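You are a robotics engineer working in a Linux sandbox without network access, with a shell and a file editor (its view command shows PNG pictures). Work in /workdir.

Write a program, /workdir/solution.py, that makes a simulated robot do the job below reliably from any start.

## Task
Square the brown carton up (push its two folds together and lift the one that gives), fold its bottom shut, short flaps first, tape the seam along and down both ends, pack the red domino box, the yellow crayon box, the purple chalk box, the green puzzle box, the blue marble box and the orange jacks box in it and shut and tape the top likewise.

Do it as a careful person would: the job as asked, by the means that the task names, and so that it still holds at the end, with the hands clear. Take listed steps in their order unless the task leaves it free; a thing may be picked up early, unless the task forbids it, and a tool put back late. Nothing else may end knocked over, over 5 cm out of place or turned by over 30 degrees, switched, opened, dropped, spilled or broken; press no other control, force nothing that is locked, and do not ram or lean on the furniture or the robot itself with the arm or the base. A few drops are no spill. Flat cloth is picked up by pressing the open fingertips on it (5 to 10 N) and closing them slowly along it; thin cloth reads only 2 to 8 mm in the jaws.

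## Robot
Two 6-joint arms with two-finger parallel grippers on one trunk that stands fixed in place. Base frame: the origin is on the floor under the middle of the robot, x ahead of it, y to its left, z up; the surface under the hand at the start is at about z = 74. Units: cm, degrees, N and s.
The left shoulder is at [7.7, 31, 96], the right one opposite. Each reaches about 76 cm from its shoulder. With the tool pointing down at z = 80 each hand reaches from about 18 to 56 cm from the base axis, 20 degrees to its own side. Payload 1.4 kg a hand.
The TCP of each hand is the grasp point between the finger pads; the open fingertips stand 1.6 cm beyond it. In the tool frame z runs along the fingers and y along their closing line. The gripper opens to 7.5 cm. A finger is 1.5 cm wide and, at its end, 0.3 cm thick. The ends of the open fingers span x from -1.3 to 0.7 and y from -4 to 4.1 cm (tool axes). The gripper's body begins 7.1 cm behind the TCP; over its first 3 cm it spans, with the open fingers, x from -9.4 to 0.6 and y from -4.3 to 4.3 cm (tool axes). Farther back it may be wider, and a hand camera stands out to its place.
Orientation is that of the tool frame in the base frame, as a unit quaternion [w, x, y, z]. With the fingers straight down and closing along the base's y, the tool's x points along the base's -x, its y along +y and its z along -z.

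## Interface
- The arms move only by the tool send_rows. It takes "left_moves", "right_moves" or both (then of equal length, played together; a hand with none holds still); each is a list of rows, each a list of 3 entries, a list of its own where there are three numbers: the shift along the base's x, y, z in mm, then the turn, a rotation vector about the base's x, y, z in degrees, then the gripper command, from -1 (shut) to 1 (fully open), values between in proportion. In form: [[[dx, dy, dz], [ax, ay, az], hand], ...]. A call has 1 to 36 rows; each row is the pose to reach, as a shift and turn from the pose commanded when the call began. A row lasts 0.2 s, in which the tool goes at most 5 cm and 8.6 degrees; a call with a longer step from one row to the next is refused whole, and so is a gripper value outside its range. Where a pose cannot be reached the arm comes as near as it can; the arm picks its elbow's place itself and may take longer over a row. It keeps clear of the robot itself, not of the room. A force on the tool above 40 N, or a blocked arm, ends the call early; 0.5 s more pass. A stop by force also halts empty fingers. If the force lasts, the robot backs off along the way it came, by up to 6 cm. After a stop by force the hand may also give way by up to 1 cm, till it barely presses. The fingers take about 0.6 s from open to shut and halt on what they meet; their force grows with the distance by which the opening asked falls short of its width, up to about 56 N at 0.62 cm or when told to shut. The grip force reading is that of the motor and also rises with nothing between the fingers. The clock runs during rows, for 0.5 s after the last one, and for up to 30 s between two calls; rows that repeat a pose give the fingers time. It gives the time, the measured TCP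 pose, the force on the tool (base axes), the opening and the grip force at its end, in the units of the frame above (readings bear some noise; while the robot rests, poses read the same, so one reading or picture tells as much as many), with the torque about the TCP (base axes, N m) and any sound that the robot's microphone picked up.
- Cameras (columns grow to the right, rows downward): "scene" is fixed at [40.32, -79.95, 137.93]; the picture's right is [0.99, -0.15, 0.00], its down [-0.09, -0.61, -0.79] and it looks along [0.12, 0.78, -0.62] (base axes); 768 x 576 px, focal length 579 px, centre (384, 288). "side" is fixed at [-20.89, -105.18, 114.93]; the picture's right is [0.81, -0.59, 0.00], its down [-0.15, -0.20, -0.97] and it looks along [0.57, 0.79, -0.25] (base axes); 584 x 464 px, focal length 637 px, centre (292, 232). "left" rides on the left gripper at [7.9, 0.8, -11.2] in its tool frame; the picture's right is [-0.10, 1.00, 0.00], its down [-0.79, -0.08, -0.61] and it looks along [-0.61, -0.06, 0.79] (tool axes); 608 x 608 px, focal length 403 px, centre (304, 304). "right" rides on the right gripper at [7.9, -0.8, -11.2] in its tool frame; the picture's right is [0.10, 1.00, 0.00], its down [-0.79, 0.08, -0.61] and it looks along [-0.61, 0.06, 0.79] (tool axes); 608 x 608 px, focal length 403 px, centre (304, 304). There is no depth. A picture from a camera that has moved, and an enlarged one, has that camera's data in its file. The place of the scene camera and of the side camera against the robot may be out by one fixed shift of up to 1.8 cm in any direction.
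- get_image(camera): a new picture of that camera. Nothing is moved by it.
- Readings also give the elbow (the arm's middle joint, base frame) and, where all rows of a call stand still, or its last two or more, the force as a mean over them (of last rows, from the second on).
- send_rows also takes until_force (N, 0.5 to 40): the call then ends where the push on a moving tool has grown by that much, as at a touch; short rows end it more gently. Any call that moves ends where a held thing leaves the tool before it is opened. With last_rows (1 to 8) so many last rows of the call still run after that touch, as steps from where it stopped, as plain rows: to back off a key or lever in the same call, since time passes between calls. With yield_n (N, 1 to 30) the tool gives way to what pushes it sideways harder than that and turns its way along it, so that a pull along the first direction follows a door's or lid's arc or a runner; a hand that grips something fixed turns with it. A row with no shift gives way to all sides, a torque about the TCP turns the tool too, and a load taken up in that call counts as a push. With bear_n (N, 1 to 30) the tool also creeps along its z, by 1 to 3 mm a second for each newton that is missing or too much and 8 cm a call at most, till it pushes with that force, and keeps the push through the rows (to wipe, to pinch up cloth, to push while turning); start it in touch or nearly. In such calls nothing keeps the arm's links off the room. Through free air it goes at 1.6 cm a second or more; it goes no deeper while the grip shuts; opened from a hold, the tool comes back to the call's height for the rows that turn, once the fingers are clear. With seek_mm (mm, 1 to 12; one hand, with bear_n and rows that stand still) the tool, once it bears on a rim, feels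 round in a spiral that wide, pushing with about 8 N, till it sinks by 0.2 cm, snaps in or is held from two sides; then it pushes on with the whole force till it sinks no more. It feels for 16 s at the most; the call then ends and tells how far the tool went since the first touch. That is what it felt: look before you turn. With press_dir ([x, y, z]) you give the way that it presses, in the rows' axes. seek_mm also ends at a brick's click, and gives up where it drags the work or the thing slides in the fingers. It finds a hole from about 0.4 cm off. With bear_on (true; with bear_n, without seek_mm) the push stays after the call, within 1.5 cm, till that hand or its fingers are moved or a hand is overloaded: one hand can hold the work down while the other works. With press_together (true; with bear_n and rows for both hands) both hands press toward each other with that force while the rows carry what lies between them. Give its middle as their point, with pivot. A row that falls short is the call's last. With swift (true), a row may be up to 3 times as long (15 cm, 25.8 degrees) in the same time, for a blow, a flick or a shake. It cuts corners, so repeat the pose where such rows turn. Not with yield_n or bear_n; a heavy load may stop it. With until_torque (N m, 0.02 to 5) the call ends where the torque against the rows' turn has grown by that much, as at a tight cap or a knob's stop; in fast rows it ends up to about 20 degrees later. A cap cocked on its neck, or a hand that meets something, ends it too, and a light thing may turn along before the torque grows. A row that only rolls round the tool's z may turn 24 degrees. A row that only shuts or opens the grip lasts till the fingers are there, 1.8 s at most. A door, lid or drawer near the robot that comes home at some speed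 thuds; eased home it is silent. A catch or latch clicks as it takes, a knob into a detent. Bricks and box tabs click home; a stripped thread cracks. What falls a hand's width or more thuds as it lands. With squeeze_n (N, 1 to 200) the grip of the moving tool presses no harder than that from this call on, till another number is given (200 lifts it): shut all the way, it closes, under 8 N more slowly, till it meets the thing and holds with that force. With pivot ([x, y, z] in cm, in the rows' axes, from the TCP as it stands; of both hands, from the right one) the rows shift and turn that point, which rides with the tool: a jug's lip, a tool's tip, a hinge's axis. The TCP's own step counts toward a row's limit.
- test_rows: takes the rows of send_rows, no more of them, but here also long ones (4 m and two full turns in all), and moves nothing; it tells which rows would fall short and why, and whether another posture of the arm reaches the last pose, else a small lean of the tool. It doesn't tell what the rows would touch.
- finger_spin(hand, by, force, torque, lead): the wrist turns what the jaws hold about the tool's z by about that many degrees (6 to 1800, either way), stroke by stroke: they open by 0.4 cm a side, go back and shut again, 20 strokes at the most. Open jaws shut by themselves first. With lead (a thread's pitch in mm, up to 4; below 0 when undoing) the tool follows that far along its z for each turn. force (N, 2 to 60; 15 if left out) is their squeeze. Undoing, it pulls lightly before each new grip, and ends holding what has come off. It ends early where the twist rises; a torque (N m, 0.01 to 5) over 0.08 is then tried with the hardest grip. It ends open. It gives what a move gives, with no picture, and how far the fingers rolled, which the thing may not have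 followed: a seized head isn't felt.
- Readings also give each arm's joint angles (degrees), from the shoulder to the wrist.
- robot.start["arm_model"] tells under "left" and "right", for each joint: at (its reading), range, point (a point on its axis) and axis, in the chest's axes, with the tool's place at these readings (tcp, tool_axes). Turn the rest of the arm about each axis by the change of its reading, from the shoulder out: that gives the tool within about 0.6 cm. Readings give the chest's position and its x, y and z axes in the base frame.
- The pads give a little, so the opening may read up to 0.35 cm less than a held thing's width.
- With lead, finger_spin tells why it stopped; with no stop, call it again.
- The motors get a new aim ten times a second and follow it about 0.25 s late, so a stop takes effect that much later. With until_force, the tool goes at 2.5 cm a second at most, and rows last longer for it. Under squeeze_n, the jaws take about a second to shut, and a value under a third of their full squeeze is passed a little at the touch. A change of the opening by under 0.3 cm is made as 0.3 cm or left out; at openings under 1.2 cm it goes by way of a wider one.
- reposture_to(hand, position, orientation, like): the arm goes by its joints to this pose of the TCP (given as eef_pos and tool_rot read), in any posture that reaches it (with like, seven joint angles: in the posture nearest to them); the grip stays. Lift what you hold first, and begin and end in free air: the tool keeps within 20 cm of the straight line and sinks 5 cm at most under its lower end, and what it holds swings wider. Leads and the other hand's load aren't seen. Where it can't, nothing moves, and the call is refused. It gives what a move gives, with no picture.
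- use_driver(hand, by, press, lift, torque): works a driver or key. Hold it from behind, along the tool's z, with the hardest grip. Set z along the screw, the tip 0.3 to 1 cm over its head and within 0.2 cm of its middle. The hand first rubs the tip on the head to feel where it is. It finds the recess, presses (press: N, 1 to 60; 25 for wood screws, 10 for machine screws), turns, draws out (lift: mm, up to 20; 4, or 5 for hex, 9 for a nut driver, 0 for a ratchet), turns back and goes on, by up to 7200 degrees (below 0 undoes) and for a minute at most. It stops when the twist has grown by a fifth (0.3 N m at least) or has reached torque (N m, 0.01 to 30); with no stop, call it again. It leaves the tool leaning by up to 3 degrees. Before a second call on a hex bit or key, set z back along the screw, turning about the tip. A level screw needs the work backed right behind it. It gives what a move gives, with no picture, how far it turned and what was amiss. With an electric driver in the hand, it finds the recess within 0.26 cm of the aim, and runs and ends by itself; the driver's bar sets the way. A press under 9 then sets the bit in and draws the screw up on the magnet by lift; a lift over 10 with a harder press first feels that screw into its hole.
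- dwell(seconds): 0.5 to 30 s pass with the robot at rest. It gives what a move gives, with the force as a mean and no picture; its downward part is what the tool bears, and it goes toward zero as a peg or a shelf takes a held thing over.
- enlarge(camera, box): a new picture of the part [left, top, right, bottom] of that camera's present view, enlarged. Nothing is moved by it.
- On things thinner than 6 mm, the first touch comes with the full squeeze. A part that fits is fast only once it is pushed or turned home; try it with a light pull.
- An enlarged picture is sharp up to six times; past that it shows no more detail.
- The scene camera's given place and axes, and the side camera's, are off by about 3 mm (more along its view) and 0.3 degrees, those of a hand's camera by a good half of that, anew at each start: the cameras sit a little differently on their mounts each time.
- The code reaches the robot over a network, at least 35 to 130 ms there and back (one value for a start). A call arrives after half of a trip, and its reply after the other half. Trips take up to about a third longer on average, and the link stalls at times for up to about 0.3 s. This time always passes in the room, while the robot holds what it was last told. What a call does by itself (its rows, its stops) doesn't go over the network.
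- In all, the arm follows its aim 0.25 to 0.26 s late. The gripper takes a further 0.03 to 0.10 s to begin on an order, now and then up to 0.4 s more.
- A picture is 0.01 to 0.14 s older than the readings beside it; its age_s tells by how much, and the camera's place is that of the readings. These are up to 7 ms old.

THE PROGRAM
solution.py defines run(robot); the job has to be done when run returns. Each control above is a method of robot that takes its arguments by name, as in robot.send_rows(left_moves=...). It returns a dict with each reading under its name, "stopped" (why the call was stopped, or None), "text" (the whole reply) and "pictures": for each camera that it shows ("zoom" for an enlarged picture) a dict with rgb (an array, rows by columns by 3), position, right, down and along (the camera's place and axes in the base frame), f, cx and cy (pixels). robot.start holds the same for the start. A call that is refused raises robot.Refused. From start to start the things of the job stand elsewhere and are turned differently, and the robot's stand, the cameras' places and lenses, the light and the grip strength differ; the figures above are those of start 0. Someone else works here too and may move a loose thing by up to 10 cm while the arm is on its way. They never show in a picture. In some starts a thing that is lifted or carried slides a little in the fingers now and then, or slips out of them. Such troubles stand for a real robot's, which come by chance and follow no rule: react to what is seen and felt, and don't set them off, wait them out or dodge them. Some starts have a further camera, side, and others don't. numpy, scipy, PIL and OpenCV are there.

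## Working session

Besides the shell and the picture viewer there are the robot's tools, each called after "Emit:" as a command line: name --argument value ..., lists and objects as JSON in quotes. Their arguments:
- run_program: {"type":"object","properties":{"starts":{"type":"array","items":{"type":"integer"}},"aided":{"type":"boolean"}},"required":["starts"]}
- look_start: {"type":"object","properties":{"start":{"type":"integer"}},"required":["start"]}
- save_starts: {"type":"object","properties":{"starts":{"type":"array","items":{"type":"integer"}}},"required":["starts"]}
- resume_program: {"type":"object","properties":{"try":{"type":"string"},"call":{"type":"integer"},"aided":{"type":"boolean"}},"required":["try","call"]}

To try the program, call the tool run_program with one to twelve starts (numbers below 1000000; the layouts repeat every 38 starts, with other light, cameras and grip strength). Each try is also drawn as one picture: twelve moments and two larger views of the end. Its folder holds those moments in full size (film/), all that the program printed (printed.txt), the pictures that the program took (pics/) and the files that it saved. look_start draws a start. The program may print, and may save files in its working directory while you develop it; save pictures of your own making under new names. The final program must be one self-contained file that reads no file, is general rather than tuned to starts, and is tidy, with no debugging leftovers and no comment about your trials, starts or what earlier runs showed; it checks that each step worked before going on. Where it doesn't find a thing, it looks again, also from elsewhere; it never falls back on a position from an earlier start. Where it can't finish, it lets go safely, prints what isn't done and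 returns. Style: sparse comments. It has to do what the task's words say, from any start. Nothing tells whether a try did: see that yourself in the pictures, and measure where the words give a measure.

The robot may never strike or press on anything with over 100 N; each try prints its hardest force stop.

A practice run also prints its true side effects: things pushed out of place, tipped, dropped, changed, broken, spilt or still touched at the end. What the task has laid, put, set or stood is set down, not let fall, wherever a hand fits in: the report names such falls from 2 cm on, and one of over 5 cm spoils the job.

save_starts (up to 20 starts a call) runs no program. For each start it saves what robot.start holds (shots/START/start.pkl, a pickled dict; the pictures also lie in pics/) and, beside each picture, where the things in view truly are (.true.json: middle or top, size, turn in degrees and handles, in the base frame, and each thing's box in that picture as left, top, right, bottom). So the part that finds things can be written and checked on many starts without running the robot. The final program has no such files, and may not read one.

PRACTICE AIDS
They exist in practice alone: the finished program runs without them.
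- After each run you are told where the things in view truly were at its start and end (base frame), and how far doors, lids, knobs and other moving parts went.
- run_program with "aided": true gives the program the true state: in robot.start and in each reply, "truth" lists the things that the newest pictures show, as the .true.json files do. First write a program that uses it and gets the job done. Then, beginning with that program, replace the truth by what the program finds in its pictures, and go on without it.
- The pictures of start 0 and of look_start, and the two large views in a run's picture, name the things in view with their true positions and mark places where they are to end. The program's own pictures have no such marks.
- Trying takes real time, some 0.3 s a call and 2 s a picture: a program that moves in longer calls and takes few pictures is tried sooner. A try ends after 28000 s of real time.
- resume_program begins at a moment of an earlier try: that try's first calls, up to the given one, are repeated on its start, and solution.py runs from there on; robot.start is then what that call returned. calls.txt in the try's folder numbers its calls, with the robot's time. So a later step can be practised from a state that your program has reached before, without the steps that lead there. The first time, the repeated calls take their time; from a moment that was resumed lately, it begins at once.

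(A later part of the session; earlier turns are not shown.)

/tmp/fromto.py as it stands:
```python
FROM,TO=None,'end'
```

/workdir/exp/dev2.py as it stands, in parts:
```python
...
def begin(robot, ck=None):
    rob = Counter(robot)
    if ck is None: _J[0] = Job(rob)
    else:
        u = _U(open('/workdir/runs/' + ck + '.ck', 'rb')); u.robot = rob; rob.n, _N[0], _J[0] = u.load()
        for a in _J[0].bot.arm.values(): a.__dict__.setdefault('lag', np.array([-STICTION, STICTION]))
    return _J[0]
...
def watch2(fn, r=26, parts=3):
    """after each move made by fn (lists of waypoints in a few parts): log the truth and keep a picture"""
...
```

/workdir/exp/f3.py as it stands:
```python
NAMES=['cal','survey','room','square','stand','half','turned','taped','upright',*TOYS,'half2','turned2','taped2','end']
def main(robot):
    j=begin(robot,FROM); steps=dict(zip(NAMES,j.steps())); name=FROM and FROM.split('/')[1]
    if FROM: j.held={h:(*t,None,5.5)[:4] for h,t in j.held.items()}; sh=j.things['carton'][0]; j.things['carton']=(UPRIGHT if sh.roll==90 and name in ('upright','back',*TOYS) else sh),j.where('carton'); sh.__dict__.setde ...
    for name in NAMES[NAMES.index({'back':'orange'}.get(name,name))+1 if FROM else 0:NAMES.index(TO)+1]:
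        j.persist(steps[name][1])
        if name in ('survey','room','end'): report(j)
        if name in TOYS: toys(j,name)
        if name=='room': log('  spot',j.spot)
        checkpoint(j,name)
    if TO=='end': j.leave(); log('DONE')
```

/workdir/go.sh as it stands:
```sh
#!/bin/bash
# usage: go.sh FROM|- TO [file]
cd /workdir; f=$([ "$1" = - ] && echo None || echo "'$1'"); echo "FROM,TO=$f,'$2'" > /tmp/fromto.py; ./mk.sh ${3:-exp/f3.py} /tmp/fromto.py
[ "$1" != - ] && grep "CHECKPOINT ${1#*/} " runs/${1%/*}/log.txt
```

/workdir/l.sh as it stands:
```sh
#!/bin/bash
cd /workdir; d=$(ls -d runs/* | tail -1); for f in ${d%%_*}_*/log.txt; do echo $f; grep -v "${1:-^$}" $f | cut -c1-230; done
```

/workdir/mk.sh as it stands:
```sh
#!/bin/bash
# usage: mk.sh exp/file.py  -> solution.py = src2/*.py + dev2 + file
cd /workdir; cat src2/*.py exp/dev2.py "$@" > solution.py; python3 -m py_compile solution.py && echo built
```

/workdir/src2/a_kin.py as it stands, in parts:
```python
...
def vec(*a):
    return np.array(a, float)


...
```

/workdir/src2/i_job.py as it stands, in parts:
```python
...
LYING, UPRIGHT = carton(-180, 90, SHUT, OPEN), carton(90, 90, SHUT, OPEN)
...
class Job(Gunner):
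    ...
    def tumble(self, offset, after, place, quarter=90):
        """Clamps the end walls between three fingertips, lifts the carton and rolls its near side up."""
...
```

```bash
cd /workdir; cat > exp/x1.py <<'E'
def main(robot):
    j=begin(robot,FROM); watch2('tumble',r=24,parts=3)
    j.tumble(vec(0, -2.5, 1.8), LYING, vec(47, -19))
E
./go.sh 088_start2/taped end exp/x1.py; cat dev/mont.py; cat v.sh
```

```text
built
CHECKPOINT taped call 545 t 875.1 real 934
import sys, cv2, numpy as np, os
def mont(files,out,cols=3,w=640,h=480):
    rows=(len(files)+cols-1)//cols
    W=np.zeros((rows*h,cols*w,3),np.uint8)
    for i,f in enumerate(files):
        im=cv2.imread(f)
        s=min(w/im.shape[1],h/im.shape[0])
        im=cv2.resize(im,(int(im.shape[1]*s),int(im.shape[0]*s)),interpolation=cv2.INTER_AREA if s<1 else cv2.INTER_CUBIC)
        cv2.putText(im,os.path.basename(f)[:-4],(4,16),0,0.5,(0,0,0),3);cv2.putText(im,os.path.basename(f)[:-4],(4,16),0,0.5,(0,255,255),1)
        W[(i//cols)*h:(i//cols)*h+im.shape[0],(i%cols)*w:(i%cols)*w+im.shape[1]]=im
    cv2.imwrite(out,W)
if __name__=='__main__':
    out=sys.argv[1]; cols=int(sys.argv[2]); w=int(sys.argv[3]); mont(sys.argv[4:],out,cols,w,int(w*.75))
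#!/bin/bash
# usage: v.sh cols width [glob] [rundir]
cd /workdir; rm -f pics/a.png; d=${4:-$(ls -d runs/* | tail -1)}; python3 dev/mont.py pics/a.png $1 $2 $(ls $d/s${3:-*}.png) 2>/dev/null
```

Emit:
resume_program --try "088_start2" --call 545 --aided true

```text
start 2: the program ran to its end; ended at 932 s after 40 calls; force stops 0; side effects: none; picture: runs/089_start2/film.png
truly, at the start (base frame, cm): brown carton middle [41.1, -21.8, 74.2], turned -95.0 degrees; red domino box middle [41.6, -0.5, 75.7], turned 95.0 degrees; brown carton inside top [37.2, -21.5, 81.8], turned -95.0 degrees; yellow crayon box middle [52.9, 3.2, 75.1], turned 50.0 degrees; purple chalk box middle [67.1, 3.2, 75.3], turned -80.0 degrees; green puzzle box middle [61.6, 22.6, 75.8], turned 129.0 degrees; blue marble box middle [41.0, 19.8, 75.8], turned -176.0 degrees; orange jacks box middle [72.7, 14.0, 75.5], turned -168.0 degrees; brown carton left bottom flap middle [33.4, -17.6, 74.8], turned to 0.0 degrees (shut 90.0, open 0.0); brown carton front bottom flap middle [32.8, -21.1, 74.2], turned to 0.0 degrees (shut 90.0, open 0.0); brown carton left wall middle [41.4, -18.3, 74.8], turned to 2.0 degrees (shut 90.0, open 0.0); brown carton back bottom flap middle [31.5, -36.0, 75.1], turned to 0.0 degrees (shut 90.0, open 0.0); brown carton back wall middle [39.8, -36.8, 75.1], turned to 178.0 degrees (shut 90.0, open 0.0); brown carton left top flap middle [49.4, -19.0, 74.8], turned to 0.0 degrees (shut 90.0, open 0.0); brown carton front top flap middle [49.5, -22.5, 74.2], turned to 0.0 degrees (shut 90.0, open 0.0); brown carton right bottom flap middle [31.6, -39.6, 74.4], turned to -0.0 degrees (shut 90.0, open 0.0)
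truly, at the end (base frame, cm): brown carton middle [47.2, -12.4, 86.1], turned 100.0 degrees; red domino box middle [48.4, 28.8, 75.7], turned 161.0 degrees; brown carton inside top [39.6, -13.7, 90.1], turned 100.0 degrees; yellow crayon box middle [47.9, 10.9, 75.1], turned 20.0 degrees; purple chalk box middle [67.1, 3.2, 75.3], turned -80.0 degrees; green puzzle box middle [61.6, 22.6, 75.8], turned 129.0 degrees; blue marble box middle [41.0, 19.8, 75.8], turned -176.0 degrees; orange jacks box middle [72.7, 14.0, 75.5], turned -168.0 degrees; brown carton right bottom flap middle [38.2, -6.2, 90.3], turned to 90.0 degrees (shut 90.0, open 0.0); brown carton back bottom flap middle [35.7, -13.7, 90.7], turned to 90.1 degrees (shut 90.0, open 0.0); brown carton front bottom flap middle [43.4, -13.1, 90.7], turned to 90.3 degrees (shut 90.0, open 0.0); brown carton right wall middle [37.7, -2.4, 86.1], turned to 87.4 degrees (shut 90.0, open 0.0); brown carton left bottom flap middle [41.0, -20.6, 90.3], turned to 90.0 degrees (shut 90.0, open 0.0); brown carton back wall middle [32.0, -14.4, 86.1], turned to 92.6 degrees (shut 90.0, open 0.0); brown carton left wall middle [41.5, -24.4, 86.1], turned to 87.4 degrees (shut 90.0, open 0.0); brown carton right top flap middle [37.7, -2.3, 78.2], turned to -1.2 degrees (shut 90.0, open 0.0)
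truly, parts that move: brown carton left bottom flap turns from 90 (shut) to 0 (open) degrees: 0 at the start, 0 to 123.6 on the way, 90 at the end; brown carton front bottom flap turns from 90 (shut) to 0 (open) degrees: 0 at the start, -1.4 to 90.3 on the way, 90.3 at the end; brown carton left wall turns from 90 (shut) to 0 (open) degrees: 2 at the start, 2 to 135 on the way, 87.4 at the end; brown carton back bottom flap turns from 90 (shut) to 0 (open) degrees: 0 at the start, -1.5 to 90.3 on the way, 90.1 at the end; brown carton back wall turns from 90 (shut) to 0 (open) degrees: 178 at the start, 56.9 to 178 on the way, 92.6 at the end; brown carton left top flap turns from 90 (shut) to 0 (open) degrees: 0 at the start, 0 to 1.4 on the way, 1.2 at the end; brown carton front top flap turns from 90 (shut) to 0 (open) degrees: 0 at the start, -2.1 to 3.3 on the way, -0.7 at the end; brown carton right bottom flap turns from 90 (shut) to 0 (open) degrees: -0 at the start, -0 to 123.3 on the way, 90 at the end
```

```bash
cd /workdir; ./l.sh | cut -c1-170; ls runs/089_start2/*snap.png; python3 dev/mont.py pics/a.png 3 520 $(ls runs/089_start2/*snap.png | head -9)
```

```text
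runs/089_start2/log.txt
  TRUE tumble1875 [50.8, -13.6, 86.1] yaw 89.0 tilt 90 wall 87.4 bbf=90 fbf=90 lbf=90 rbf=90
       l [42.1 -0.  87.1] e[ 0.3  0.2 -0.2] w5.61 | r [ 41.  -25.6  87.2] e[-0.3  0.3 -0.7] w0.0
  TRUE tumble1877 [51.1, -13.6, 86.1] yaw 90.0 tilt 90 wall 87.4 bbf=90 fbf=90 lbf=90 rbf=90
       l [41.5 -1.7 87.8] e[-0.3 -0.2  0.5] w5.58 | r [ 41.5 -24.5  87.9] e[0.2 0.1 0.1] w0.0
  TRUE tumble1880 [49.8, -13.8, 86.7] yaw 92.0 tilt 70 wall 87.4 bbf=90 fbf=90 lbf=90 rbf=90
       l [40.8 -1.9 91.1] e[-1.  -0.3 -1.3] w5.61 | r [ 41.9 -24.3  93.2] e[0.6 0.2 0.2] w0.0
  TRUE tumble1881 [48.6, -14.1, 86.1] yaw 102.0 tilt 90 wall 87.4 bbf=90 fbf=90 lbf=90 rbf=90
       l [43.2 -5.4 93.9] e[-0.8 -1.9  1.9] w5.61 | r [ 43.8 -25.   94.3] e[-0.2  1.3  1.4] w0.0
  TRUE tumble1881 [48.6, -14.1, 86.1] yaw 102.0 tilt 90 wall 87.4 bbf=90 fbf=90 lbf=90 rbf=90
       l [45.2 -7.6 93.4] e[-0.8 -2.2  1.5] w5.61 | r [ 46.6 -26.4  94.5] e[-0.2  1.9  1.6] w0.0
  TRUE tumble1881 [48.6, -14.1, 86.1] yaw 102.0 tilt 90 wall 87.4 bbf=90 fbf=90 lbf=90 rbf=90
       l [47.1 -9.4 93.1] e[-1.1 -2.   1. ] w5.61 | r [ 49.  -28.   94.7] e[-0.5  2.2  1.7] w0.0
  TRUE tumble1882 [48.5, -14.1, 86.1] yaw 102.0 tilt 90 wall 87.4 bbf=90 fbf=90 lbf=90 rbf=90
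       l [47.  -9.8 89.2] e[-1.2 -2.4  6.1] w5.64 | r [ 49.3 -28.2  85.6] e[-0.2  2.1  1.7] w0.0
  TRUE tumble1883 [48.3, -12.8, 87.2] yaw 102.0 tilt 90 wall 87.4 bbf=90 fbf=90 lbf=90 rbf=90
       l [46.8 -7.9 89.5] e[-1.3 -2.2  6.4] w5.64 | r [ 49.8 -31.9  85. ] e[0.3 0.1 1. ] w0.0
  TRUE tumble1884 [48.8, -9.9, 88.7] yaw 103.0 tilt 88 wall 87.4 bbf=90 fbf=90 ftf=3 lbf=90 rbf=90
       l [47.  -4.2 89.9] e[-1.2 -1.5  4.5] w5.64 | r [ 49.5 -35.1  86.7] e[ 0.1 -0.2  0.5] w0.0
  see main:2451>tumble:1885 (47.0,-19.0,-90)->(39.7,-13.3,-80) r-90 w90 n579 sh0.49 sc0.36 v3 | [47.2, -12.4, 86.1] yaw 100.0 tilt 90 wall 87.4 bbf=90 fbf=90 lbf=90 rbf=9
  !! FAIL main:2451>tumble:1886 the carton has not turned over
ABORT Failure('the carton has not turned over') [('main', 2451), ('tumble', 1886), ('expect', 38)]
  TRUE abort [47.2, -12.4, 86.1] yaw 100.0 tilt 90 wall 87.4 bbf=90 fbf=90 lbf=90 rbf=90
runs/089_start2/s100_tumble1875_snap.png
runs/089_start2/s101_tumble1877_snap.png
runs/089_start2/s102_tumble1880_snap.png
runs/089_start2/s103_tumble1881_snap.png
runs/089_start2/s104_tumble1881_snap.png
runs/089_start2/s105_tumble1881_snap.png
runs/089_start2/s106_tumble1882_snap.png
runs/089_start2/s107_tumble1883_snap.png
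runs/089_start2/s108_tumble1884_snap.png
runs/089_start2/s113_abort_snap.png
```

View /workdir/pics/a.png

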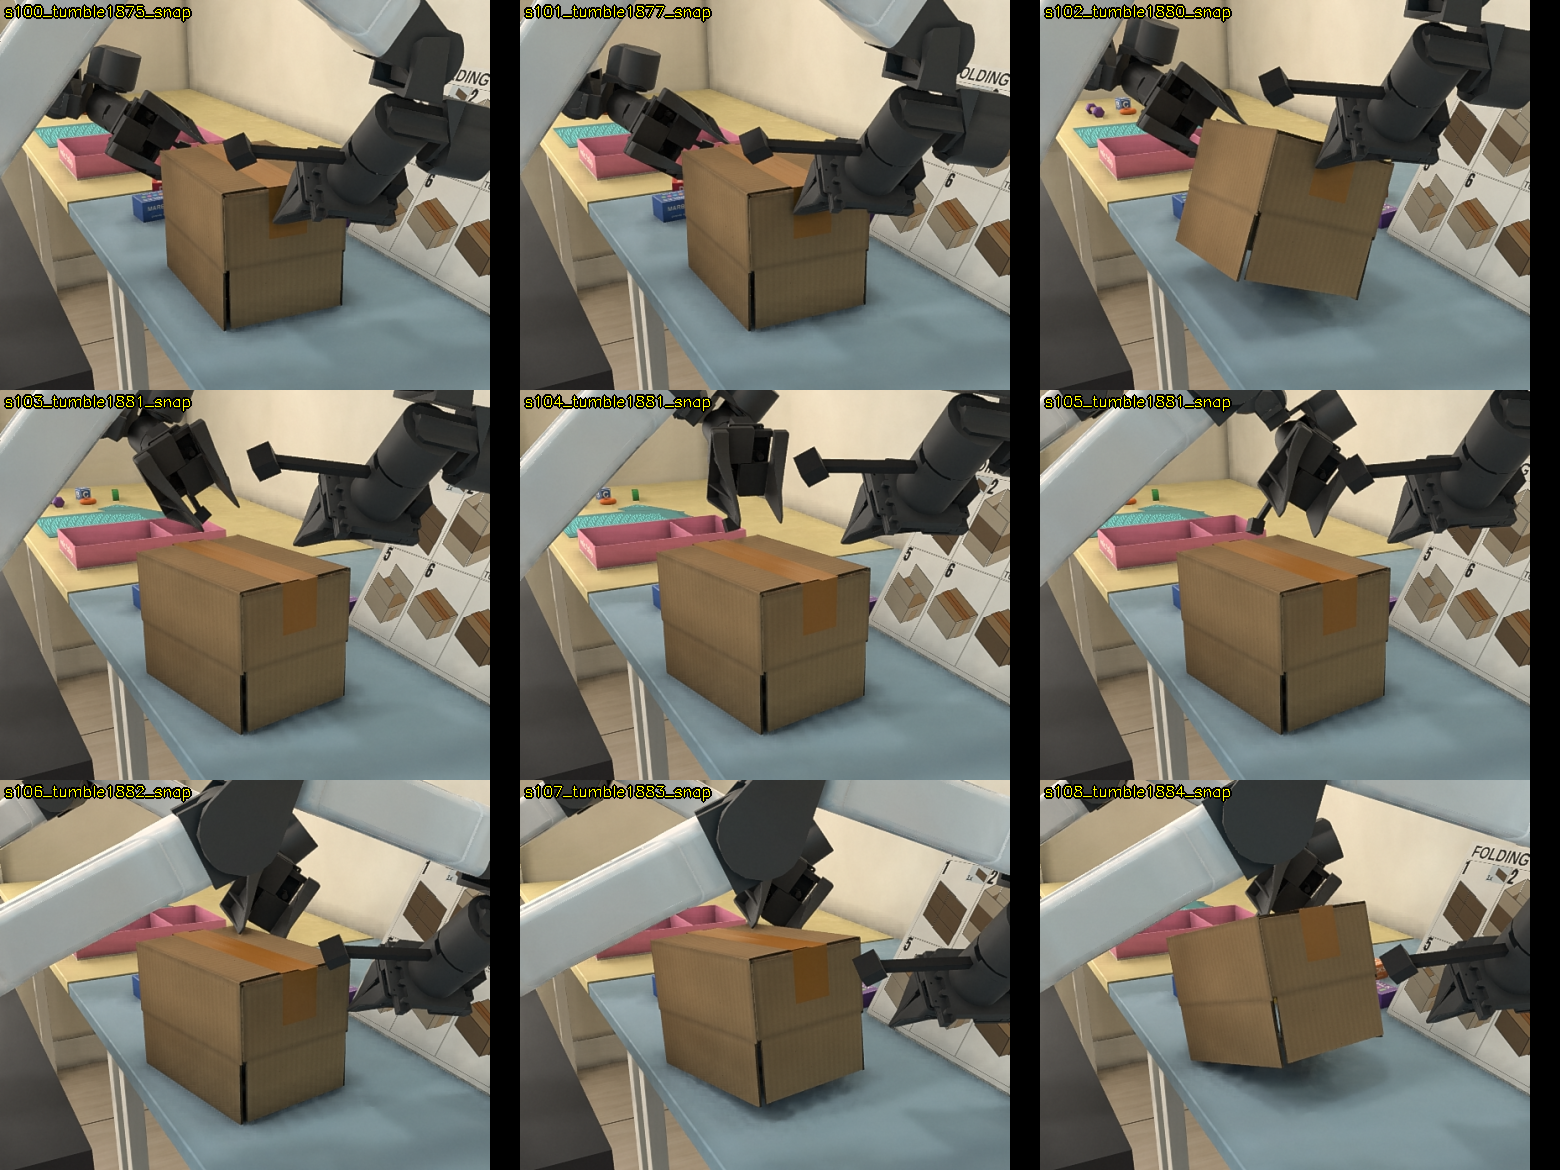

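```bash
cd /workdir; for s in 3 4; do echo "== $s"; sed -n '/CHECKPOINT turned /,$p' runs/088_start$s/log.txt | cut -c1-190 | head -8; n=$(grep "CHECKPOINT turned " runs/088_start$s/log.txt | cut -d' ' -f4); awk -v n=$n '$1>n' runs/088_start$s/trace.txt | grep -B7 -A3 "let_go" | head -12 | sed 's/ w0.0//g' | cut -c1-190; done; python3 dev/mont.py pics/a.png 2 700 runs/088_start3/*abort_snap.png runs/088_start4/*abort_snap.png $(ls runs/088_start3/film/* | tail -1) $(ls runs/088_start4/film/* | tail -1); ls runs/088_start3/film
```

```text
== 3
CHECKPOINT turned call 410 t 646.4 real 711
  !! STOP tape_half:2113>strip:1672 stopped in row 29 (right hand): the held thing left the tool; the commanded pose is now the measured one
  !! FAIL strip:1672>travel:858 stopped in row 29 (right hand): the held thing left the tool; the commanded pose is now the measured
  !! FAIL find:1280>search:1091 the gun is not to be found
  !! STOP see_carton:1107>glance:1056 row 13 (row 13: the arm can't take that pose from this posture; short by 3.2 cm and 4.0 degrees)
  !! FAIL glance:1056>travel:858 row 13 (row 13: the arm can't take that pose from this posture; short by 3.2 cm and 4.0 degrees)
  !! REACH recover:2233>let_go:1306 left [ 48.78   5.45 112.54] [ 36.  40.  21.  79. 106.  -7.] -1.8
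  see persist:2252>recover:2244 (43.5,-12.9,-92)->(44.0,-12.6,-92) r-90 w90 n861 sh0.72 sc0.38 v3 | [51.5, -12.9, 86.1] yaw 88.0 tilt 90 wall 89.8 bbf=90 fbf=90 lbf=90 rbf=90
421 take:1243>jaws:803 r [ 38.1 -60.8  74.8] e[ 0.1 -0.   0.1] r1 w2.18
422 pick_gun:1611>take:1248 r [ 38.  -60.5  77.6] e[ 0.   0.3 -0.7] r1 w2.18
423 hold_down:2096>jaws:803 l [ 32.4  -0.8 105.5] e[-0.  -0.1  0.1] r1 w3.6
424 approach:1417>travel:858 l [43.6 -4.7 96. ] e[-0.2  0.3 -0.4] r1 w3.6
428 tape_half:2112>hold_down:2102 l [43.8 -4.9 92.9] e[ 0.   0.1 -0.7] r1 w3.6
429 tape_half:2112>hold_down:2103 l [43.3 -4.1 90.8] e[-0.5  0.9 -0.6] r2 w3.58 p[ -0.  -0. -18.]
430 strip:1672>travel:858 l [43.7 -4.2 91.2] e[-0.1  0.8 -0.2] r1 w3.6 p[ -0.  -0. -18.] r [ 45.2 -29.9  92.8] e[0. 0. 0.] r0 heard: thud
431 let_go:1304>jaws:803 l [43.7 -4.3 91.3] e[-0.2  0.7 -0.1] r1 w3.58 p[ -0.  -0. -18.]
432 recover:2233>let_go:1306 l [46.8 -7.3 97.6] e[ 3.1 -3.1  6.3] r13 w3.6
433 let_go:1296>jaws:803 r [ 45.1 -29.9  92.8] e[-0.  0. -0.] r0
434 let_go:1304>jaws:803 r [ 46.6 -40.8 108.7] e[0. 0. 0.] r0
435 recover:2233>let_go:1306 r [ 46.6 -40.8 108.7] e[ 0.  0. -0.] r0
== 4
CHECKPOINT turned call 616 t 1048.0 real 1042
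  see slide:1538>clamp:1516 (43.0,-13.0,-90)->(44.4,-12.4,-86) r-90 w90 n914 sh0.67 sc0.26 v3 | [52.6, -13.2, 86.1] yaw 94.0 tilt 90 wall 87.4 bbf=90 fbf=90 lbf=90 rbf=90
  held [-0.1  0.   0.1  0.7 -0.3 -1.5] mid [ 46.4 -38.8  99. ] tilt 90 ([46.5, -39.0, 98.5], 90)
  !! STOP up_the_wall:1663>go:1654 stopped in row 5 (right hand): the held thing left the tool; the commanded pose is now the measured one
  !! FAIL up_the_wall:1663>go:1654 stopped in row 5 (right hand): the held thing left the tool; the commanded pose is now the measured 
  see persist:2252>recover:2244 (44.4,-12.4,-86)->(44.8,-12.8,-87) r-90 w90 n920 sh0.57 sc0.32 v3 | [52.9, -13.2, 86.1] yaw 94.0 tilt 90 wall 87.4 bbf=90 fbf=90 lbf=90 rbf=90
  !! FAIL find:1280>search:1091 the gun is not to be found
  see persist:2252>recover:2244 (44.8,-12.8,-87)->(44.8,-12.8,-87) r-90 w90 n911 sh0.62 sc0.35 v3 | [52.9, -13.2, 86.1] yaw 94.0 tilt 90 wall 87.4 bbf=90 fbf=90 lbf=90 rbf=90
659 tape_half:2112>hold_down:2103 l [42.9 -3.6 90.4] e[-1.1  0.9 -1. ] r4 w3.57 p[ -0.  -0. -18.]
660 strip:1672>travel:858 l [42.9 -3.6 90.3] e[-1.1  0.9 -1. ] r3 w3.57 p[ -0.  -0. -18.] r [ 45.7 -30.7  85.7] e[ 0.1 -0.   0. ] r0 w2.2
664 up_the_wall:1660>go:1654 l [42.9 -3.6 90.3] e[-1.1  0.9 -1. ] r3 w3.57 p[ -0.   0. -18.] r [ 45.3 -26.8  84.4] e[-0.   0.4 -0. ] r1 w2.2
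665 up_the_wall:1661>settle:778 l [42.9 -3.6 90.3] e[-1.1  0.9 -1. ] r3 w3.57 p[ -0.   0. -18.] r [ 45.7 -27.3  84.7] e[ 0.3 -0.1  0.3] r1 w2.17
666 up_the_wall:1661>settle:778 l [42.9 -3.6 90.3] e[-1.1  0.9 -1. ] r3 w3.57 p[ -0.   0. -18.] r [ 45.4 -27.3  84.6] e[ 0.1 -0.2  0.1] r0 w2.17
667 up_the_wall:1661>settle:778 l [42.9 -3.6 90.3] e[-1.1  0.9 -1. ] r3 w3.57 p[ -0.   0. -18.] r [ 45.4 -27.1  84.6] e[0.1 0.1 0.1] r0 w2.17
668 up_the_wall:1663>go:1654 l [43.1 -3.7 90.9] e[0. 0. 0.] r0 w3.57 r [ 47.8 -24.1  87.6] e[0. 0. 0.] r0
669 let_go:1304>jaws:803 l [43.1 -3.7 91. ] e[ 0.  -0.1  0.1] r0 w3.57
670 recover:2233>let_go:1306 l [43.1 -3.7 91.1] e[-0.   0.   0.1] r0 w3.61
671 let_go:1296>jaws:803 r [ 47.8 -24.1  87.6] e[-0. -0. -0.] r0
672 let_go:1304>jaws:803 r [ 49.  -30.9 105.8] e[-0. -0. -0.] r0
673 recover:2233>let_go:1306 r [ 49.  -30.7 105.9] e[0.  0.2 0.1] r0
00_0s.png
01_30s.png
02_70s.png
03_107s.png
04_153s.png
05_216s.png
06_338s.png
07_474s.png
08_618s.png
09_691s.png
10_808s.png
11_876s.png
```

View /workdir/pics/a.png

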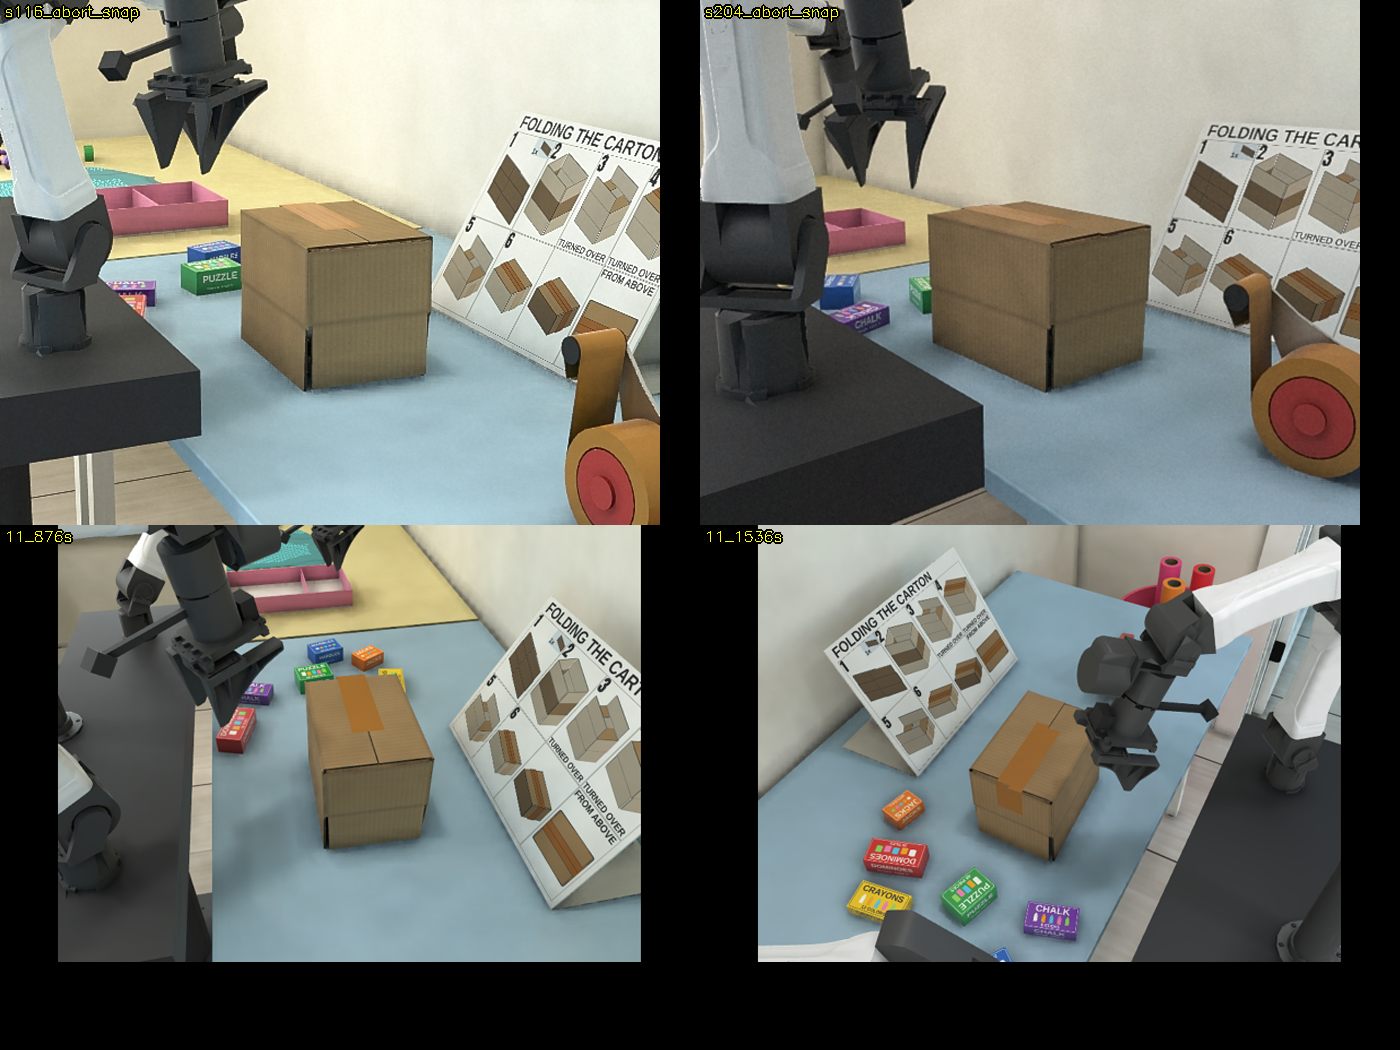

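```bash
cd /workdir; sed -n '/^def viewpoints/,/^def adjust/p' src2/e_cal.py; head -3 runs/088_start5/log.txt | cut -c1-200; echo == 6; sed -n '/CHECKPOINT room /,$p' runs/088_start6/log.txt | cut -c1-175 | head -9; echo == 7; sed -n '/CHECKPOINT stand /,$p' runs/088_start7/log.txt | cut -c1-185 | head -9; grep "strip\|up_the_wall\|hold_down" runs/088_start7/trace.txt | sed 's/ w0.0//g; s/up_the_wall:[0-9]*>//' | cut -c1-170 | head -16
```

```text
def viewpoints(bot, hand, target, count):
    """Poses from which the hand sees the target, with joint angles as unlike as can be."""
    arm, random, found = bot.arm[hand], np.random.default_rng(0), []
    for _ in range(1500):
        eye = target + random.uniform((-28, -28, 24), (14, 28, 44))
        T = watching(target, eye, random.normal(size=3))
        q, margin = arm.ik(T)
        if margin > 10 and abs(q[4] - 90) < 60 and arm.balls(q)[:, 2].min() > TABLE + 12 and T[0, 3] < 58:
            if arm.chain(q)[3][0] > 20 and bot.room(hand, q) > 6:
                found.append(q)
        if len(found) == 90:
            break
    if len(found) < count:
        raise Failure(f"the {hand} hand cannot get a look at the carton")
    found = np.array(found)
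    chosen = [found[found[:, 5].argmin()]]
    while len(chosen) < count:
        apart = np.linalg.norm((found[:, None] - chosen) * (1.5, 1, 1, 1, 1, 0.6), axis=2).min(1)
        chosen.append(found[apart.argmax()])
    return [arm.fk(q) for q in sorted(chosen, key=lambda q: q[5])]


def adjust(bot, fits, T):
  !! FAIL calibrate:1130>viewpoints:995 the left hand cannot get a look at the carton
  !! FAIL calibrate:1130>viewpoints:995 the left hand cannot get a look at the carton
  !! FAIL calibrate:1130>viewpoints:995 the left hand cannot get a look at the carton
== 6
CHECKPOINT room call 131 t 216.1 real 186
  see square:1779>lay_out:1445 (47.0,-24.0,-90)->(47.8,-23.9,-92) r0 w2 n278 sh0.97 sc0.88 v1 | [48.0, -16.5, 74.2] yaw -92.0 tilt 0 wall 2.0 
CHECKPOINT square call 191 t 319.9 real 280
  see stand:1934>set_on_end:1926 (45.0,-11.4,-90)->(45.3,-11.1,-91) r-90 w90 n403 sh0.89 sc0.58 v1 | [37.6, -11.1, 86.1] yaw -90.0 tilt 90 wall 89.0 
CHECKPOINT stand call 206 t 356.7 real 314
  see slide:1538>clamp:1516 (45.0,-13.0,-90)->(38.8,-14.2,-85) r-90 w90 n760 sh0.46 sc0.01 v3 | [35.4, -13.7, 86.1] yaw -60.0 tilt 90 wall 65.5 
  !! FAIL clamp:1503>approach:1424 the carton has moved
  see persist:2252>recover:2244 (42.3,-11.3,-63)->(42.3,-10.2,-61) r-90 w90 n746 sh0.36 sc0.06 v3 | [35.4, -13.7, 86.1] yaw -60.0 tilt 90 wall 65.5 
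  see slide:1538>clamp:1516 (42.3,-10.2,-61)->(41.3,-7.2,-43) r-90 w90 n699 sh0.30 sc0.11 v3 | [36.1, -13.1, 86.1] yaw -41.0 tilt 90 wall 65.6 
== 7
CHECKPOINT stand call 166 t 306.7 real 278
  see fold_and_tape:2137>fold_short_flaps:1976 (43.5,-12.3,-90)->(43.6,-11.7,-89) r-90 w90 n466 sh0.63 sc0.36 v3 | [35.9, -12.3, 86.1] yaw -89.0 tilt 90 wall 88.2 lbf=63 rbf=65
  see fold_and_tape:2138>fold_far_flap:2062 (43.6,-11.7,-89)->(40.9,-9.9,-92) r-90 w90 n257 sh0.46 sc0.24 v2 | [33.1, -10.0, 86.1] yaw -92.0 tilt 90 wall 88.5 bbf=90 btf=-2 lbf=90 rbf=9
  see fold_and_tape:2139>fold_near_flap:2089 (40.9,-9.9,-92)->(40.8,-10.1,-92) r-90 w90 n436 sh0.76 sc0.30 v2 | [33.2, -10.0, 86.1] yaw -92.0 tilt 90 wall 88.5 bbf=90 fbf=90 lbf=90 rbf=
  held [-0.1 -0.1  0.1 -0.  -0.3 -0.7] mid [ 40.1 -36.3  99.4] tilt 90 ([39.9, -36.2, 98.8], 91)
  !! FAIL strip:1676>up_the_wall:1669 the roller is not on the carton's wall
  !! FAIL recover:2244>see_carton:1114 the carton is not to be seen as it should be
  !! FAIL recover:2244>see_carton:1114 the carton is not to be seen as it should be
  !! FAIL recover:2244>see_carton:1114 the carton is not to be seen as it should be
303 strip:1672>travel:858 l [21.3 21.  96.9] e[-1.6  0.8 -3. ] r8 w3.64 p[ -0.  -0. -24.] r [ 40.4 -28.2  86. ] e[0.3 0.1 0.3] r1 w2.17
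307 go:1654 l [21.2 21.  96.9] e[-1.7  0.9 -3. ] r8 w3.64 p[  0.   0. -24.] r [ 40.4 -24.8  84.5] e[0.2 0.1 0.1] r0 w2.17
308 go:1654 l [21.1 21.1 97. ] e[-1.7  1.  -3. ] r8 w3.64 p[ -0.  -1. -24.] r [ 40.7 -21.4  85.2] e[0.4 0.9 0.8] r2 w2.17 p[0. 1. 0.]
309 go:1654 l [21.1 21.  96.9] e[-1.7  0.9 -3. ] r8 w3.64 p[ -0.  -2. -24.] r [ 40.3 -18.5  85.9] e[0.1 2.9 1.6] r5 w2.17 p[0. 3. 1.]
310 go:1654 l [21.2 20.6 96.9] e[-1.7  0.5 -3. ] r8 w3.64 p[ -0.  -3. -24.] r [ 40.1 -15.3  86.4] e[-0.1  5.   2.2] r9 w2.17 p[0. 5. 1.]
311 go:1654 l [21.1 20.6 96.9] e[-1.7  0.4 -3. ] r8 w3.64 p[ -0.  -3. -24.] r [ 41.  -15.2  88.9] e[0.5 5.1 2.9] r10 w2.17 p[0. 5. 1.]
312 go:1654 l [21.2 20.6 96.9] e[-1.7  0.4 -3. ] r8 w3.64 p[ -0.  -3. -24.] r [ 40.7 -15.2  88.8] e[0.4 5.1 3.1] r10 w2.17 p[0. 5. 1.]
313 go:1654 l [21.2 20.5 97. ] e[-1.7  0.4 -3. ] r8 w3.64 p[ -0.  -3. -24.] r [ 40.8 -15.1  89.9] e[0.6 5.2 2.9] r10 w2.17 p[0. 5. 1.]
314 go:1654 l [21.2 20.6 97. ] e[-1.7  0.4 -3. ] r8 w3.64 p[ -0.  -3. -24.] r [ 40.6 -15.2  91. ] e[0.5 5.1 2.8] r10 w2.17 p[0. 4. 1.]
```

```bash
cd /workdir; awk '$1>206 && $1<232' runs/088_start6/trace.txt | sed 's/ w0.0//g' | cut -c1-170; echo; awk '$1>283 && $1<304' runs/088_start7/trace.txt | sed 's/ w0.0//g' | cut -c1-150; ls runs/088_start6/s*png | sed -n '30,48p' | xargs -n1 basename | tr '\n' ' '
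```

```text
207 take:1226>jaws:803 r [ 47.5 -36.4  92.9] e[ 0.1 -0.2  0.4] r1 w5.52
208 take:1228>travel:858 r [ 50.1 -58.1  83.1] e[-0.1 -0.2  0.4] r1 w5.52
209 take:1229>settle:778 r [ 50.3 -58.1  82.4] e[ 0.  -0.2 -0.4] r0 w5.52
212 move_gun:1567>take:1238 r [ 51.  -57.6  78.1] e[ 0.   0.  -0.7] r1 w5.52
213 take:1239>settle:778 r [ 50.6 -57.2  77.2] e[-0.4  0.3 -1.6] r2 w5.52
214 take:1239>settle:778 r [ 51.1 -57.6  78.6] e[ 0.1  0.  -0.2] r0 w5.52
215 take:1239>settle:778 r [ 51.  -57.6  78.7] e[ 0.1  0.  -0.2] r0 w5.52
216 move_gun:1567>take:1240 r [ 51.6 -57.9  75.6] e[ 0.2 -0.2  0.7] r1 w5.52
217 take:1241>settle:778 r [ 51.4 -57.7  74.7] e[-0.1 -0.  -0.2] r0 w5.52
218 take:1243>jaws:803 r [ 51.5 -57.7  74.8] e[ 0.1 -0.1 -0.1] r0 w2.18
219 move_gun:1567>take:1248 r [ 51.7 -57.6  77.5] e[ 0.2  0.  -0.9] r1 w2.18
220 put:1274>travel:858 r [ 41.7 -65.5  78.8] e[-0.2  0.2 -0.5] r1 w2.18
221 put:1275>release:1259 r [ 41.9 -65.7  76.4] e[0.1 0.  0.1] r0 w2.18
222 put:1275>release:1261 r [ 42.  -65.9  75.1] e[ 0.2 -0.1  0.3] r1 w2.18
223 put:1275>release:1263 r [ 42.1 -65.9  74.8] e[ 0.3 -0.2 -0. ] r1 w2.18 p[-0. -0. -1.]
224 put:1275>release:1264 r [ 42.1 -65.9  74.8] e[ 0.3 -0.2 -0. ] r1 w2.18
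225 release:1265>jaws:803 r [ 42.1 -65.8  74.7] e[ 0.3 -0.1 -0.1] r1 w5.48
226 move_gun:1568>put:1276 r [ 41.1 -65.7  81.9] e[ 0.1  0.3 -0.8] r1 w5.48
229 clamp:1502>jaws:803 l [ 19.5  43.8 100.7] e[-0.2  0.   0. ] r0 r [ 41.1 -65.8  82. ] e[ 0.1  0.3 -0.7] r1
230 approach:1417>travel:858 l [45.4  3.3 90.2] e[-0.   0.  -0.2] r0
231 approach:1417>travel:858 r [ 45.  -25.6  89.8] e[-0.2 -0.1 -0.7] r1

285 pick_gun:1611>take:1238 l [41.3 -7.1 90.5] e[ 0.1  0.2 -0.9] r1 w3.64 p[ -0.  -0. -24.] r [ 47.6 -62.1  78.1] e[ 0.1  0.3 -0.6] r1 w5.49
286 take:1239>settle:778 l [41.3 -7.1 90.5] e[ 0.1  0.2 -0.9] r1 w3.64 p[ -0.  -0. -24.] r [ 47.6 -62.3  78.2] e[ 0.   0.1 -0.5] r1 w5.49
287 take:1239>settle:778 l [41.3 -7.1 90.5] e[ 0.1  0.2 -0.9] r1 w3.64 p[ -0.  -0. -24.] r [ 47.6 -62.3  78.2] e[ 0.   0.1 -0.5] r0 w5.49
288 take:1239>settle:778 l [41.3 -7.1 90.5] e[ 0.1  0.2 -0.9] r1 w3.64 p[ -0.  -0. -24.] r [ 47.6 -62.3  78.8] e[0.  0.1 0.1] r0 w5.49
289 pick_gun:1611>take:1240 l [41.3 -7.1 90.5] e[ 0.1  0.2 -0.9] r1 w3.64 p[ -0.  -0. -24.] r [ 48.1 -62.5  75.9] e[ 0.2 -0.3  1.1] r1 w5.49
290 pick_gun:1611>take:1251 l [41.3 -7.1 90.5] e[ 0.1  0.2 -0.9] r1 w3.64 p[ -0.  -0. -24.] r [ 47.1 -62.5  83. ] e[-0.   0.2  0.4] r1 w5.49
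291 stand_back:885>travel:858 l [21.4 20.8 97. ] e[-1.4  0.7 -3. ] r7 w3.64 p[ -0.  -0. -24.]
293 take:1226>jaws:803 l [21.4 20.8 97. ] e[-1.5  0.7 -3. ] r7 w3.64 p[ -0.  -0. -24.] r [ 47.2 -62.5  83.1] e[-0.   0.2  0.5] r1 w5.49
294 take:1228>travel:858 l [21.4 20.8 97. ] e[-1.5  0.7 -3. ] r7 w3.64 p[ -0.  -0. -24.] r [ 47.6 -62.5  82.8] e[ 0.  -0.2  0.2] r1 w5.49
295 take:1229>settle:778 l [21.4 20.8 97. ] e[-1.5  0.7 -3. ] r7 w3.64 p[ -0.  -0. -24.] r [ 47.6 -62.3  82.8] e[0.  0.  0.2] r0 w5.49
298 pick_gun:1611>take:1238 l [21.3 20.9 96.9] e[-1.5  0.7 -3. ] r7 w3.64 p[ -0.  -0. -24.] r [ 47.4 -62.   78.3] e[-0.1  0.4 -0.4] r1 w5.49
299 take:1239>settle:778 l [21.3 20.9 96.9] e[-1.5  0.7 -3. ] r7 w3.64 p[ -0.  -0. -24.] r [ 47.5 -62.3  78.8] e[0.  0.1 0.1] r0 w5.49
300 pick_gun:1611>take:1240 l [21.3 20.9 96.9] e[-1.5  0.7 -3. ] r8 w3.64 p[ -0.  -0. -24.] r [ 48.  -62.1  74.9] e[0.1 0.  0.1] r0 w5.49
301 take:1243>jaws:803 l [21.3 20.9 96.9] e[-1.5  0.8 -3.1] r8 w3.64 p[ -0.  -0. -24.] r [ 48.  -62.   74.9] e[0.1 0.1 0.1] r0 w2.17
302 pick_gun:1611>take:1248 l [21.3 20.9 96.9] e[-1.5  0.8 -3.1] r8 w3.64 p[ -0.  -0. -24.] r [ 47.8 -61.6  77.6] e[-0.1  0.5 -0.7] r1 w2.17
303 strip:1672>travel:858 l [21.3 21.  96.9] e[-1.6  0.8 -3. ] r8 w3.64 p[ -0.  -0. -24.] r [ 40.4 -28.2  86. ] e[0.3 0.1 0.3] r1 w2.17
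s030_approach_left.png s031_approach_right.png s032_see_carton_scene.png s033_approach_scene.png s034_approach_left.png s035_approach_right.png s036_see_sleeve_scene.png s037_approach_scene.png s038_approach_left.png s039_see_carton_scene.png s040_take_right.png s041_see_gun_right.png s042_approach_scene.png s043_approach_left.png s044_approach_right.png s045_see_carton_scene.png s046_see_carton_left.png s047_see_carton_right.png s048_see_carton_scene.png 
```

```bash
cd /workdir; awk '$1>231 && $1<250' runs/088_start6/trace.txt | sed 's/ w0.0//g' | cut -c1-170;  python3 dev/mont.py pics/a.png 3 500 runs/088_start6/s04[25]_*.png runs/088_start6/s046*.png; grep -h "clamp:15\(0[89]\|1[0-2]\)" runs/088_start4/trace.txt | sed 's/ w0.0//g' | cut -c1-150 | head -30; sed -n '/CHECKPOINT half /,/CHECKPOINT turned /p' runs/088_start4/log.txt | cut -c1-150
```

```text
237 slide:1538>clamp:1504 l [45.5  2.6 85.4] e[ 0.   0.3 -0.1] r1 r [ 45.1 -24.6  85.2] e[-0.1 -0.1 -0.3] r1
238 clamp:1505>settle:778 l [45.5  2.2 85.5] e[ 0.1 -0.   0. ] r0 r [ 44.9 -24.5  85.2] e[-0.2 -0.1 -0.3] r1
239 clamp:1505>settle:778 r [ 45.1 -24.5  85.5] e[-0.1 -0.  -0. ] r0
240 slide:1538>clamp:1506 l [45.4 -0.3 86.2] e[-0.  -1.1  0.7] r2 p[-0. -6. -0.] r [ 44.8 -21.6  85.8] e[-0.4  1.3  0.3] r3 p[ 0.  6. -0.]
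241 slide:1538>clamp:1510 l [44.6 -3.7 86.6] e[-0.4 -1.4  1.1] r3 p[ 0. -6. -0.] r [ 44.7 -21.7  86.2] e[-0.3  1.9  0.7] r4 p[-0.  6. -0.]
242 slide:1538>clamp:1513 l [45.  -3.2 86.9] e[-0.4 -2.2  1.4] r5 p[ 0. -6. -0.] r [ 45.1 -23.4  86.3] e[-0.1  2.2  0.8] r4 p[-0.  6. -0.]
243 slide:1538>clamp:1514 l [44.7 -2.3 85.3] e[-0.3 -0.5 -0.2] r1 r [ 45.1 -23.5  85.7] e[0.1 0.7 0.3] r2
244 slide:1538>clamp:1515 l [45.   1.2 90. ] e[ 0.  -0.2 -0.4] r0 r [ 45.1 -27.1  90.3] e[ 0.1  0.2 -0.2] r1
245 stand_back:885>travel:858 l [ 19.8  43.8 100.8] e[ 0.1 -0.   0.2] r0
246 stand_back:885>travel:858 r [ 33.9 -37.7 100.6] e[-0.1 -0.3  0.3] r1
248 glance:1056>travel:858 l [ 34.2  -0.9 105.2] e[ 0.1  0.  -0.2] r0
411 slide:1538>clamp:1510 l [37.1 -1.2 85.1] e[-0.4 -0.  -0.4] r1 p[ 2. -6. -0.] r [ 47.2 -21.5  85.9] e[0.6 0.4 0.4] r3 p[-2.  6. -0.]
412 slide:1538>clamp:1510 l [34.9 -5.4 85.2] e[0. 0. 0.] r0 r [ 52. -21.  86.] e[0. 0. 0.] r0
442 slide:1538>clamp:1510 l [46.7 -3.7 85.1] e[-0.9  0.1 -0.4] r3 p[-2. -6. -0.] r [ 44.1 -19.1  86.3] e[ 2.1 -0.6  0.8] r5 p[ 2.  6. -0.]
443 slide:1538>clamp:1510 l [42.8 -4.3 85.2] e[-1.3 -0.3 -0.3] r3 p[ 0. -6. -0.] r [ 46.2 -19.8  86.1] e[ 1.8 -0.2  0.6] r4 p[-0.  6. -0.]
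444 slide:1538>clamp:1510 l [40.  -5.7 85.5] e[0. 0. 0.] r0 r [ 48.  -19.8  85.8] e[0. 0. 0.] r0
475 slide:1538>clamp:1510 l [51.7 -3.3 84.5] e[-0.1  0.4 -1. ] r1 p[-4. -5. -0.] r [ 38.  -21.3  86.1] e[ 1.2 -0.4  0.6] r3 p[ 4.  5. -0.]
476 slide:1538>clamp:1510 l [46.9 -1.8 84.5] e[-0.7  0.1 -1. ] r2 p[-2. -6. -0.] r [ 41.1 -23.8  85.7] e[ 1.4 -0.5  0.3] r4 p[ 2.  6. -0.]
477 slide:1538>clamp:1510 l [42.3 -1.9 85.1] e[-0.7 -0.3 -0.4] r2 p[-0. -6. -0.] r [ 44.  -24.6  85.7] e[ 1.  -0.2  0.2] r3 p[ 0.  6. -0.]
504 slide:1538>clamp:1510 l [42.9 -1.6 84.8] e[-0.1  0.2 -0.7] r1 p[-0. -6. -0.] r [ 42.8 -24.2  84.8] e[-0.2  0.2 -0.7] r2 p[ 0.  6. -0.]
529 slide:1538>clamp:1510 l [43.6 -1.5 86.1] e[0.6 0.1 0.6] r2 p[-0. -6. -0.] r [ 42.5 -24.1  84.9] e[-0.5  0.3 -0.6] r3 p[ 0.  6. -0.]
553 slide:1538>clamp:1510 l [43.4 -1.4 85.9] e[0.4 0.2 0.4] r2 p[-0. -6. -0.] r [ 42.6 -24.1  85.3] e[-0.4  0.3 -0.2] r2 p[ 0.  6. -0.]
579 slide:1538>clamp:1510 l [43.  -1.3 84.5] e[-0.   0.3 -1. ] r2 p[-0. -6. -0.] r [ 42.8 -24.1  85.2] e[-0.2  0.3 -0.3] r2 p[ 0.  6. -0.]
604 slide:1538>clamp:1510 l [43.1 -1.4 84.8] e[ 0.1  0.2 -0.7] r3 p[-0. -6. -0.] r [ 42.8 -24.2  85.3] e[-0.2  0.2 -0.2] r2 p[ 0.  6. -0.]
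630 slide:1538>clamp:1510 l [43.4 -1.6 85.2] e[ 0.4  0.2 -0.3] r1 p[ 0. -6. -0.] r [ 42.8 -24.2  85.3] e[-0.2  0.3 -0.2] r1 p[-0.  6. -0.]
CHECKPOINT half call 398 t 654.3 real 694
  !! STOP slide:1538>clamp:1510 stopped in row 6 (left hand): the arm was blocked (hand on something outside); the commanded pose is now the measured 
  !! FAIL slide:1538>clamp:1510 stopped in row 6 (left hand): the arm was blocked (hand on something outside); the commanded pose is
  see persist:2252>recover:2244 (43.0,-13.0,-44)->(45.5,-10.6,-43) r-90 w90 n917 sh0.67 sc0.40 v3 | [40.6, -16.7, 86.1] yaw -43.0 tilt 90 wall 87.4 bb
  !! STOP slide:1538>clamp:1510 stopped in row 4 (left hand): the arm was blocked (hand on something outside); the commanded pose is now the measured 
  !! FAIL slide:1538>clamp:1510 stopped in row 4 (left hand): the arm was blocked (hand on something outside); the commanded pose is
  see persist:2252>recover:2244 (43.6,-12.4,24)->(44.8,-12.0,29) r-90 w90 n829 sh0.64 sc0.48 v3 | [48.3, -19.7, 86.1] yaw 28.0 tilt 90 wall 87.4 bbf=9
  see slide:1538>clamp:1516 (43.0,-13.0,90)->(48.9,-12.8,89) r-90 w90 n779 sh0.59 sc0.21 v3 | [57.1, -13.9, 86.1] yaw 90.0 tilt 90 wall 87.4 bbf=90 fb
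  see slide:1538>clamp:1516 (43.0,-13.0,90)->(45.1,-12.3,94) r-90 w90 n918 sh0.64 sc0.26 v3 | [53.2, -13.2, 86.1] yaw 94.0 tilt 90 wall 87.4 bbf=90 fb
  see slide:1538>clamp:1516 (43.0,-13.0,90)->(45.3,-12.4,93) r-90 w90 n917 sh0.68 sc0.26 v3 | [53.4, -13.3, 86.1] yaw 93.0 tilt 90 wall 87.4 bbf=90 fb
  see slide:1538>clamp:1516 (43.0,-13.0,90)->(45.9,-13.1,94) r-90 w90 n922 sh0.60 sc0.32 v3 | [54.0, -13.3, 86.1] yaw 94.0 tilt 90 wall 87.4 bbf=90 fb
  see slide:1538>clamp:1516 (43.0,-13.0,90)->(46.0,-12.3,93) r-90 w90 n920 sh0.66 sc0.27 v3 | [54.1, -13.3, 86.1] yaw 92.0 tilt 90 wall 87.4 bbf=90 fb
  see slide:1538>clamp:1516 (43.0,-13.0,90)->(46.0,-12.4,92) r-90 w90 n922 sh0.66 sc0.28 v3 | [54.2, -13.3, 86.1] yaw 92.0 tilt 90 wall 87.4 bbf=90 fb
CHECKPOINT turned call 616 t 1048.0 real 1042
```

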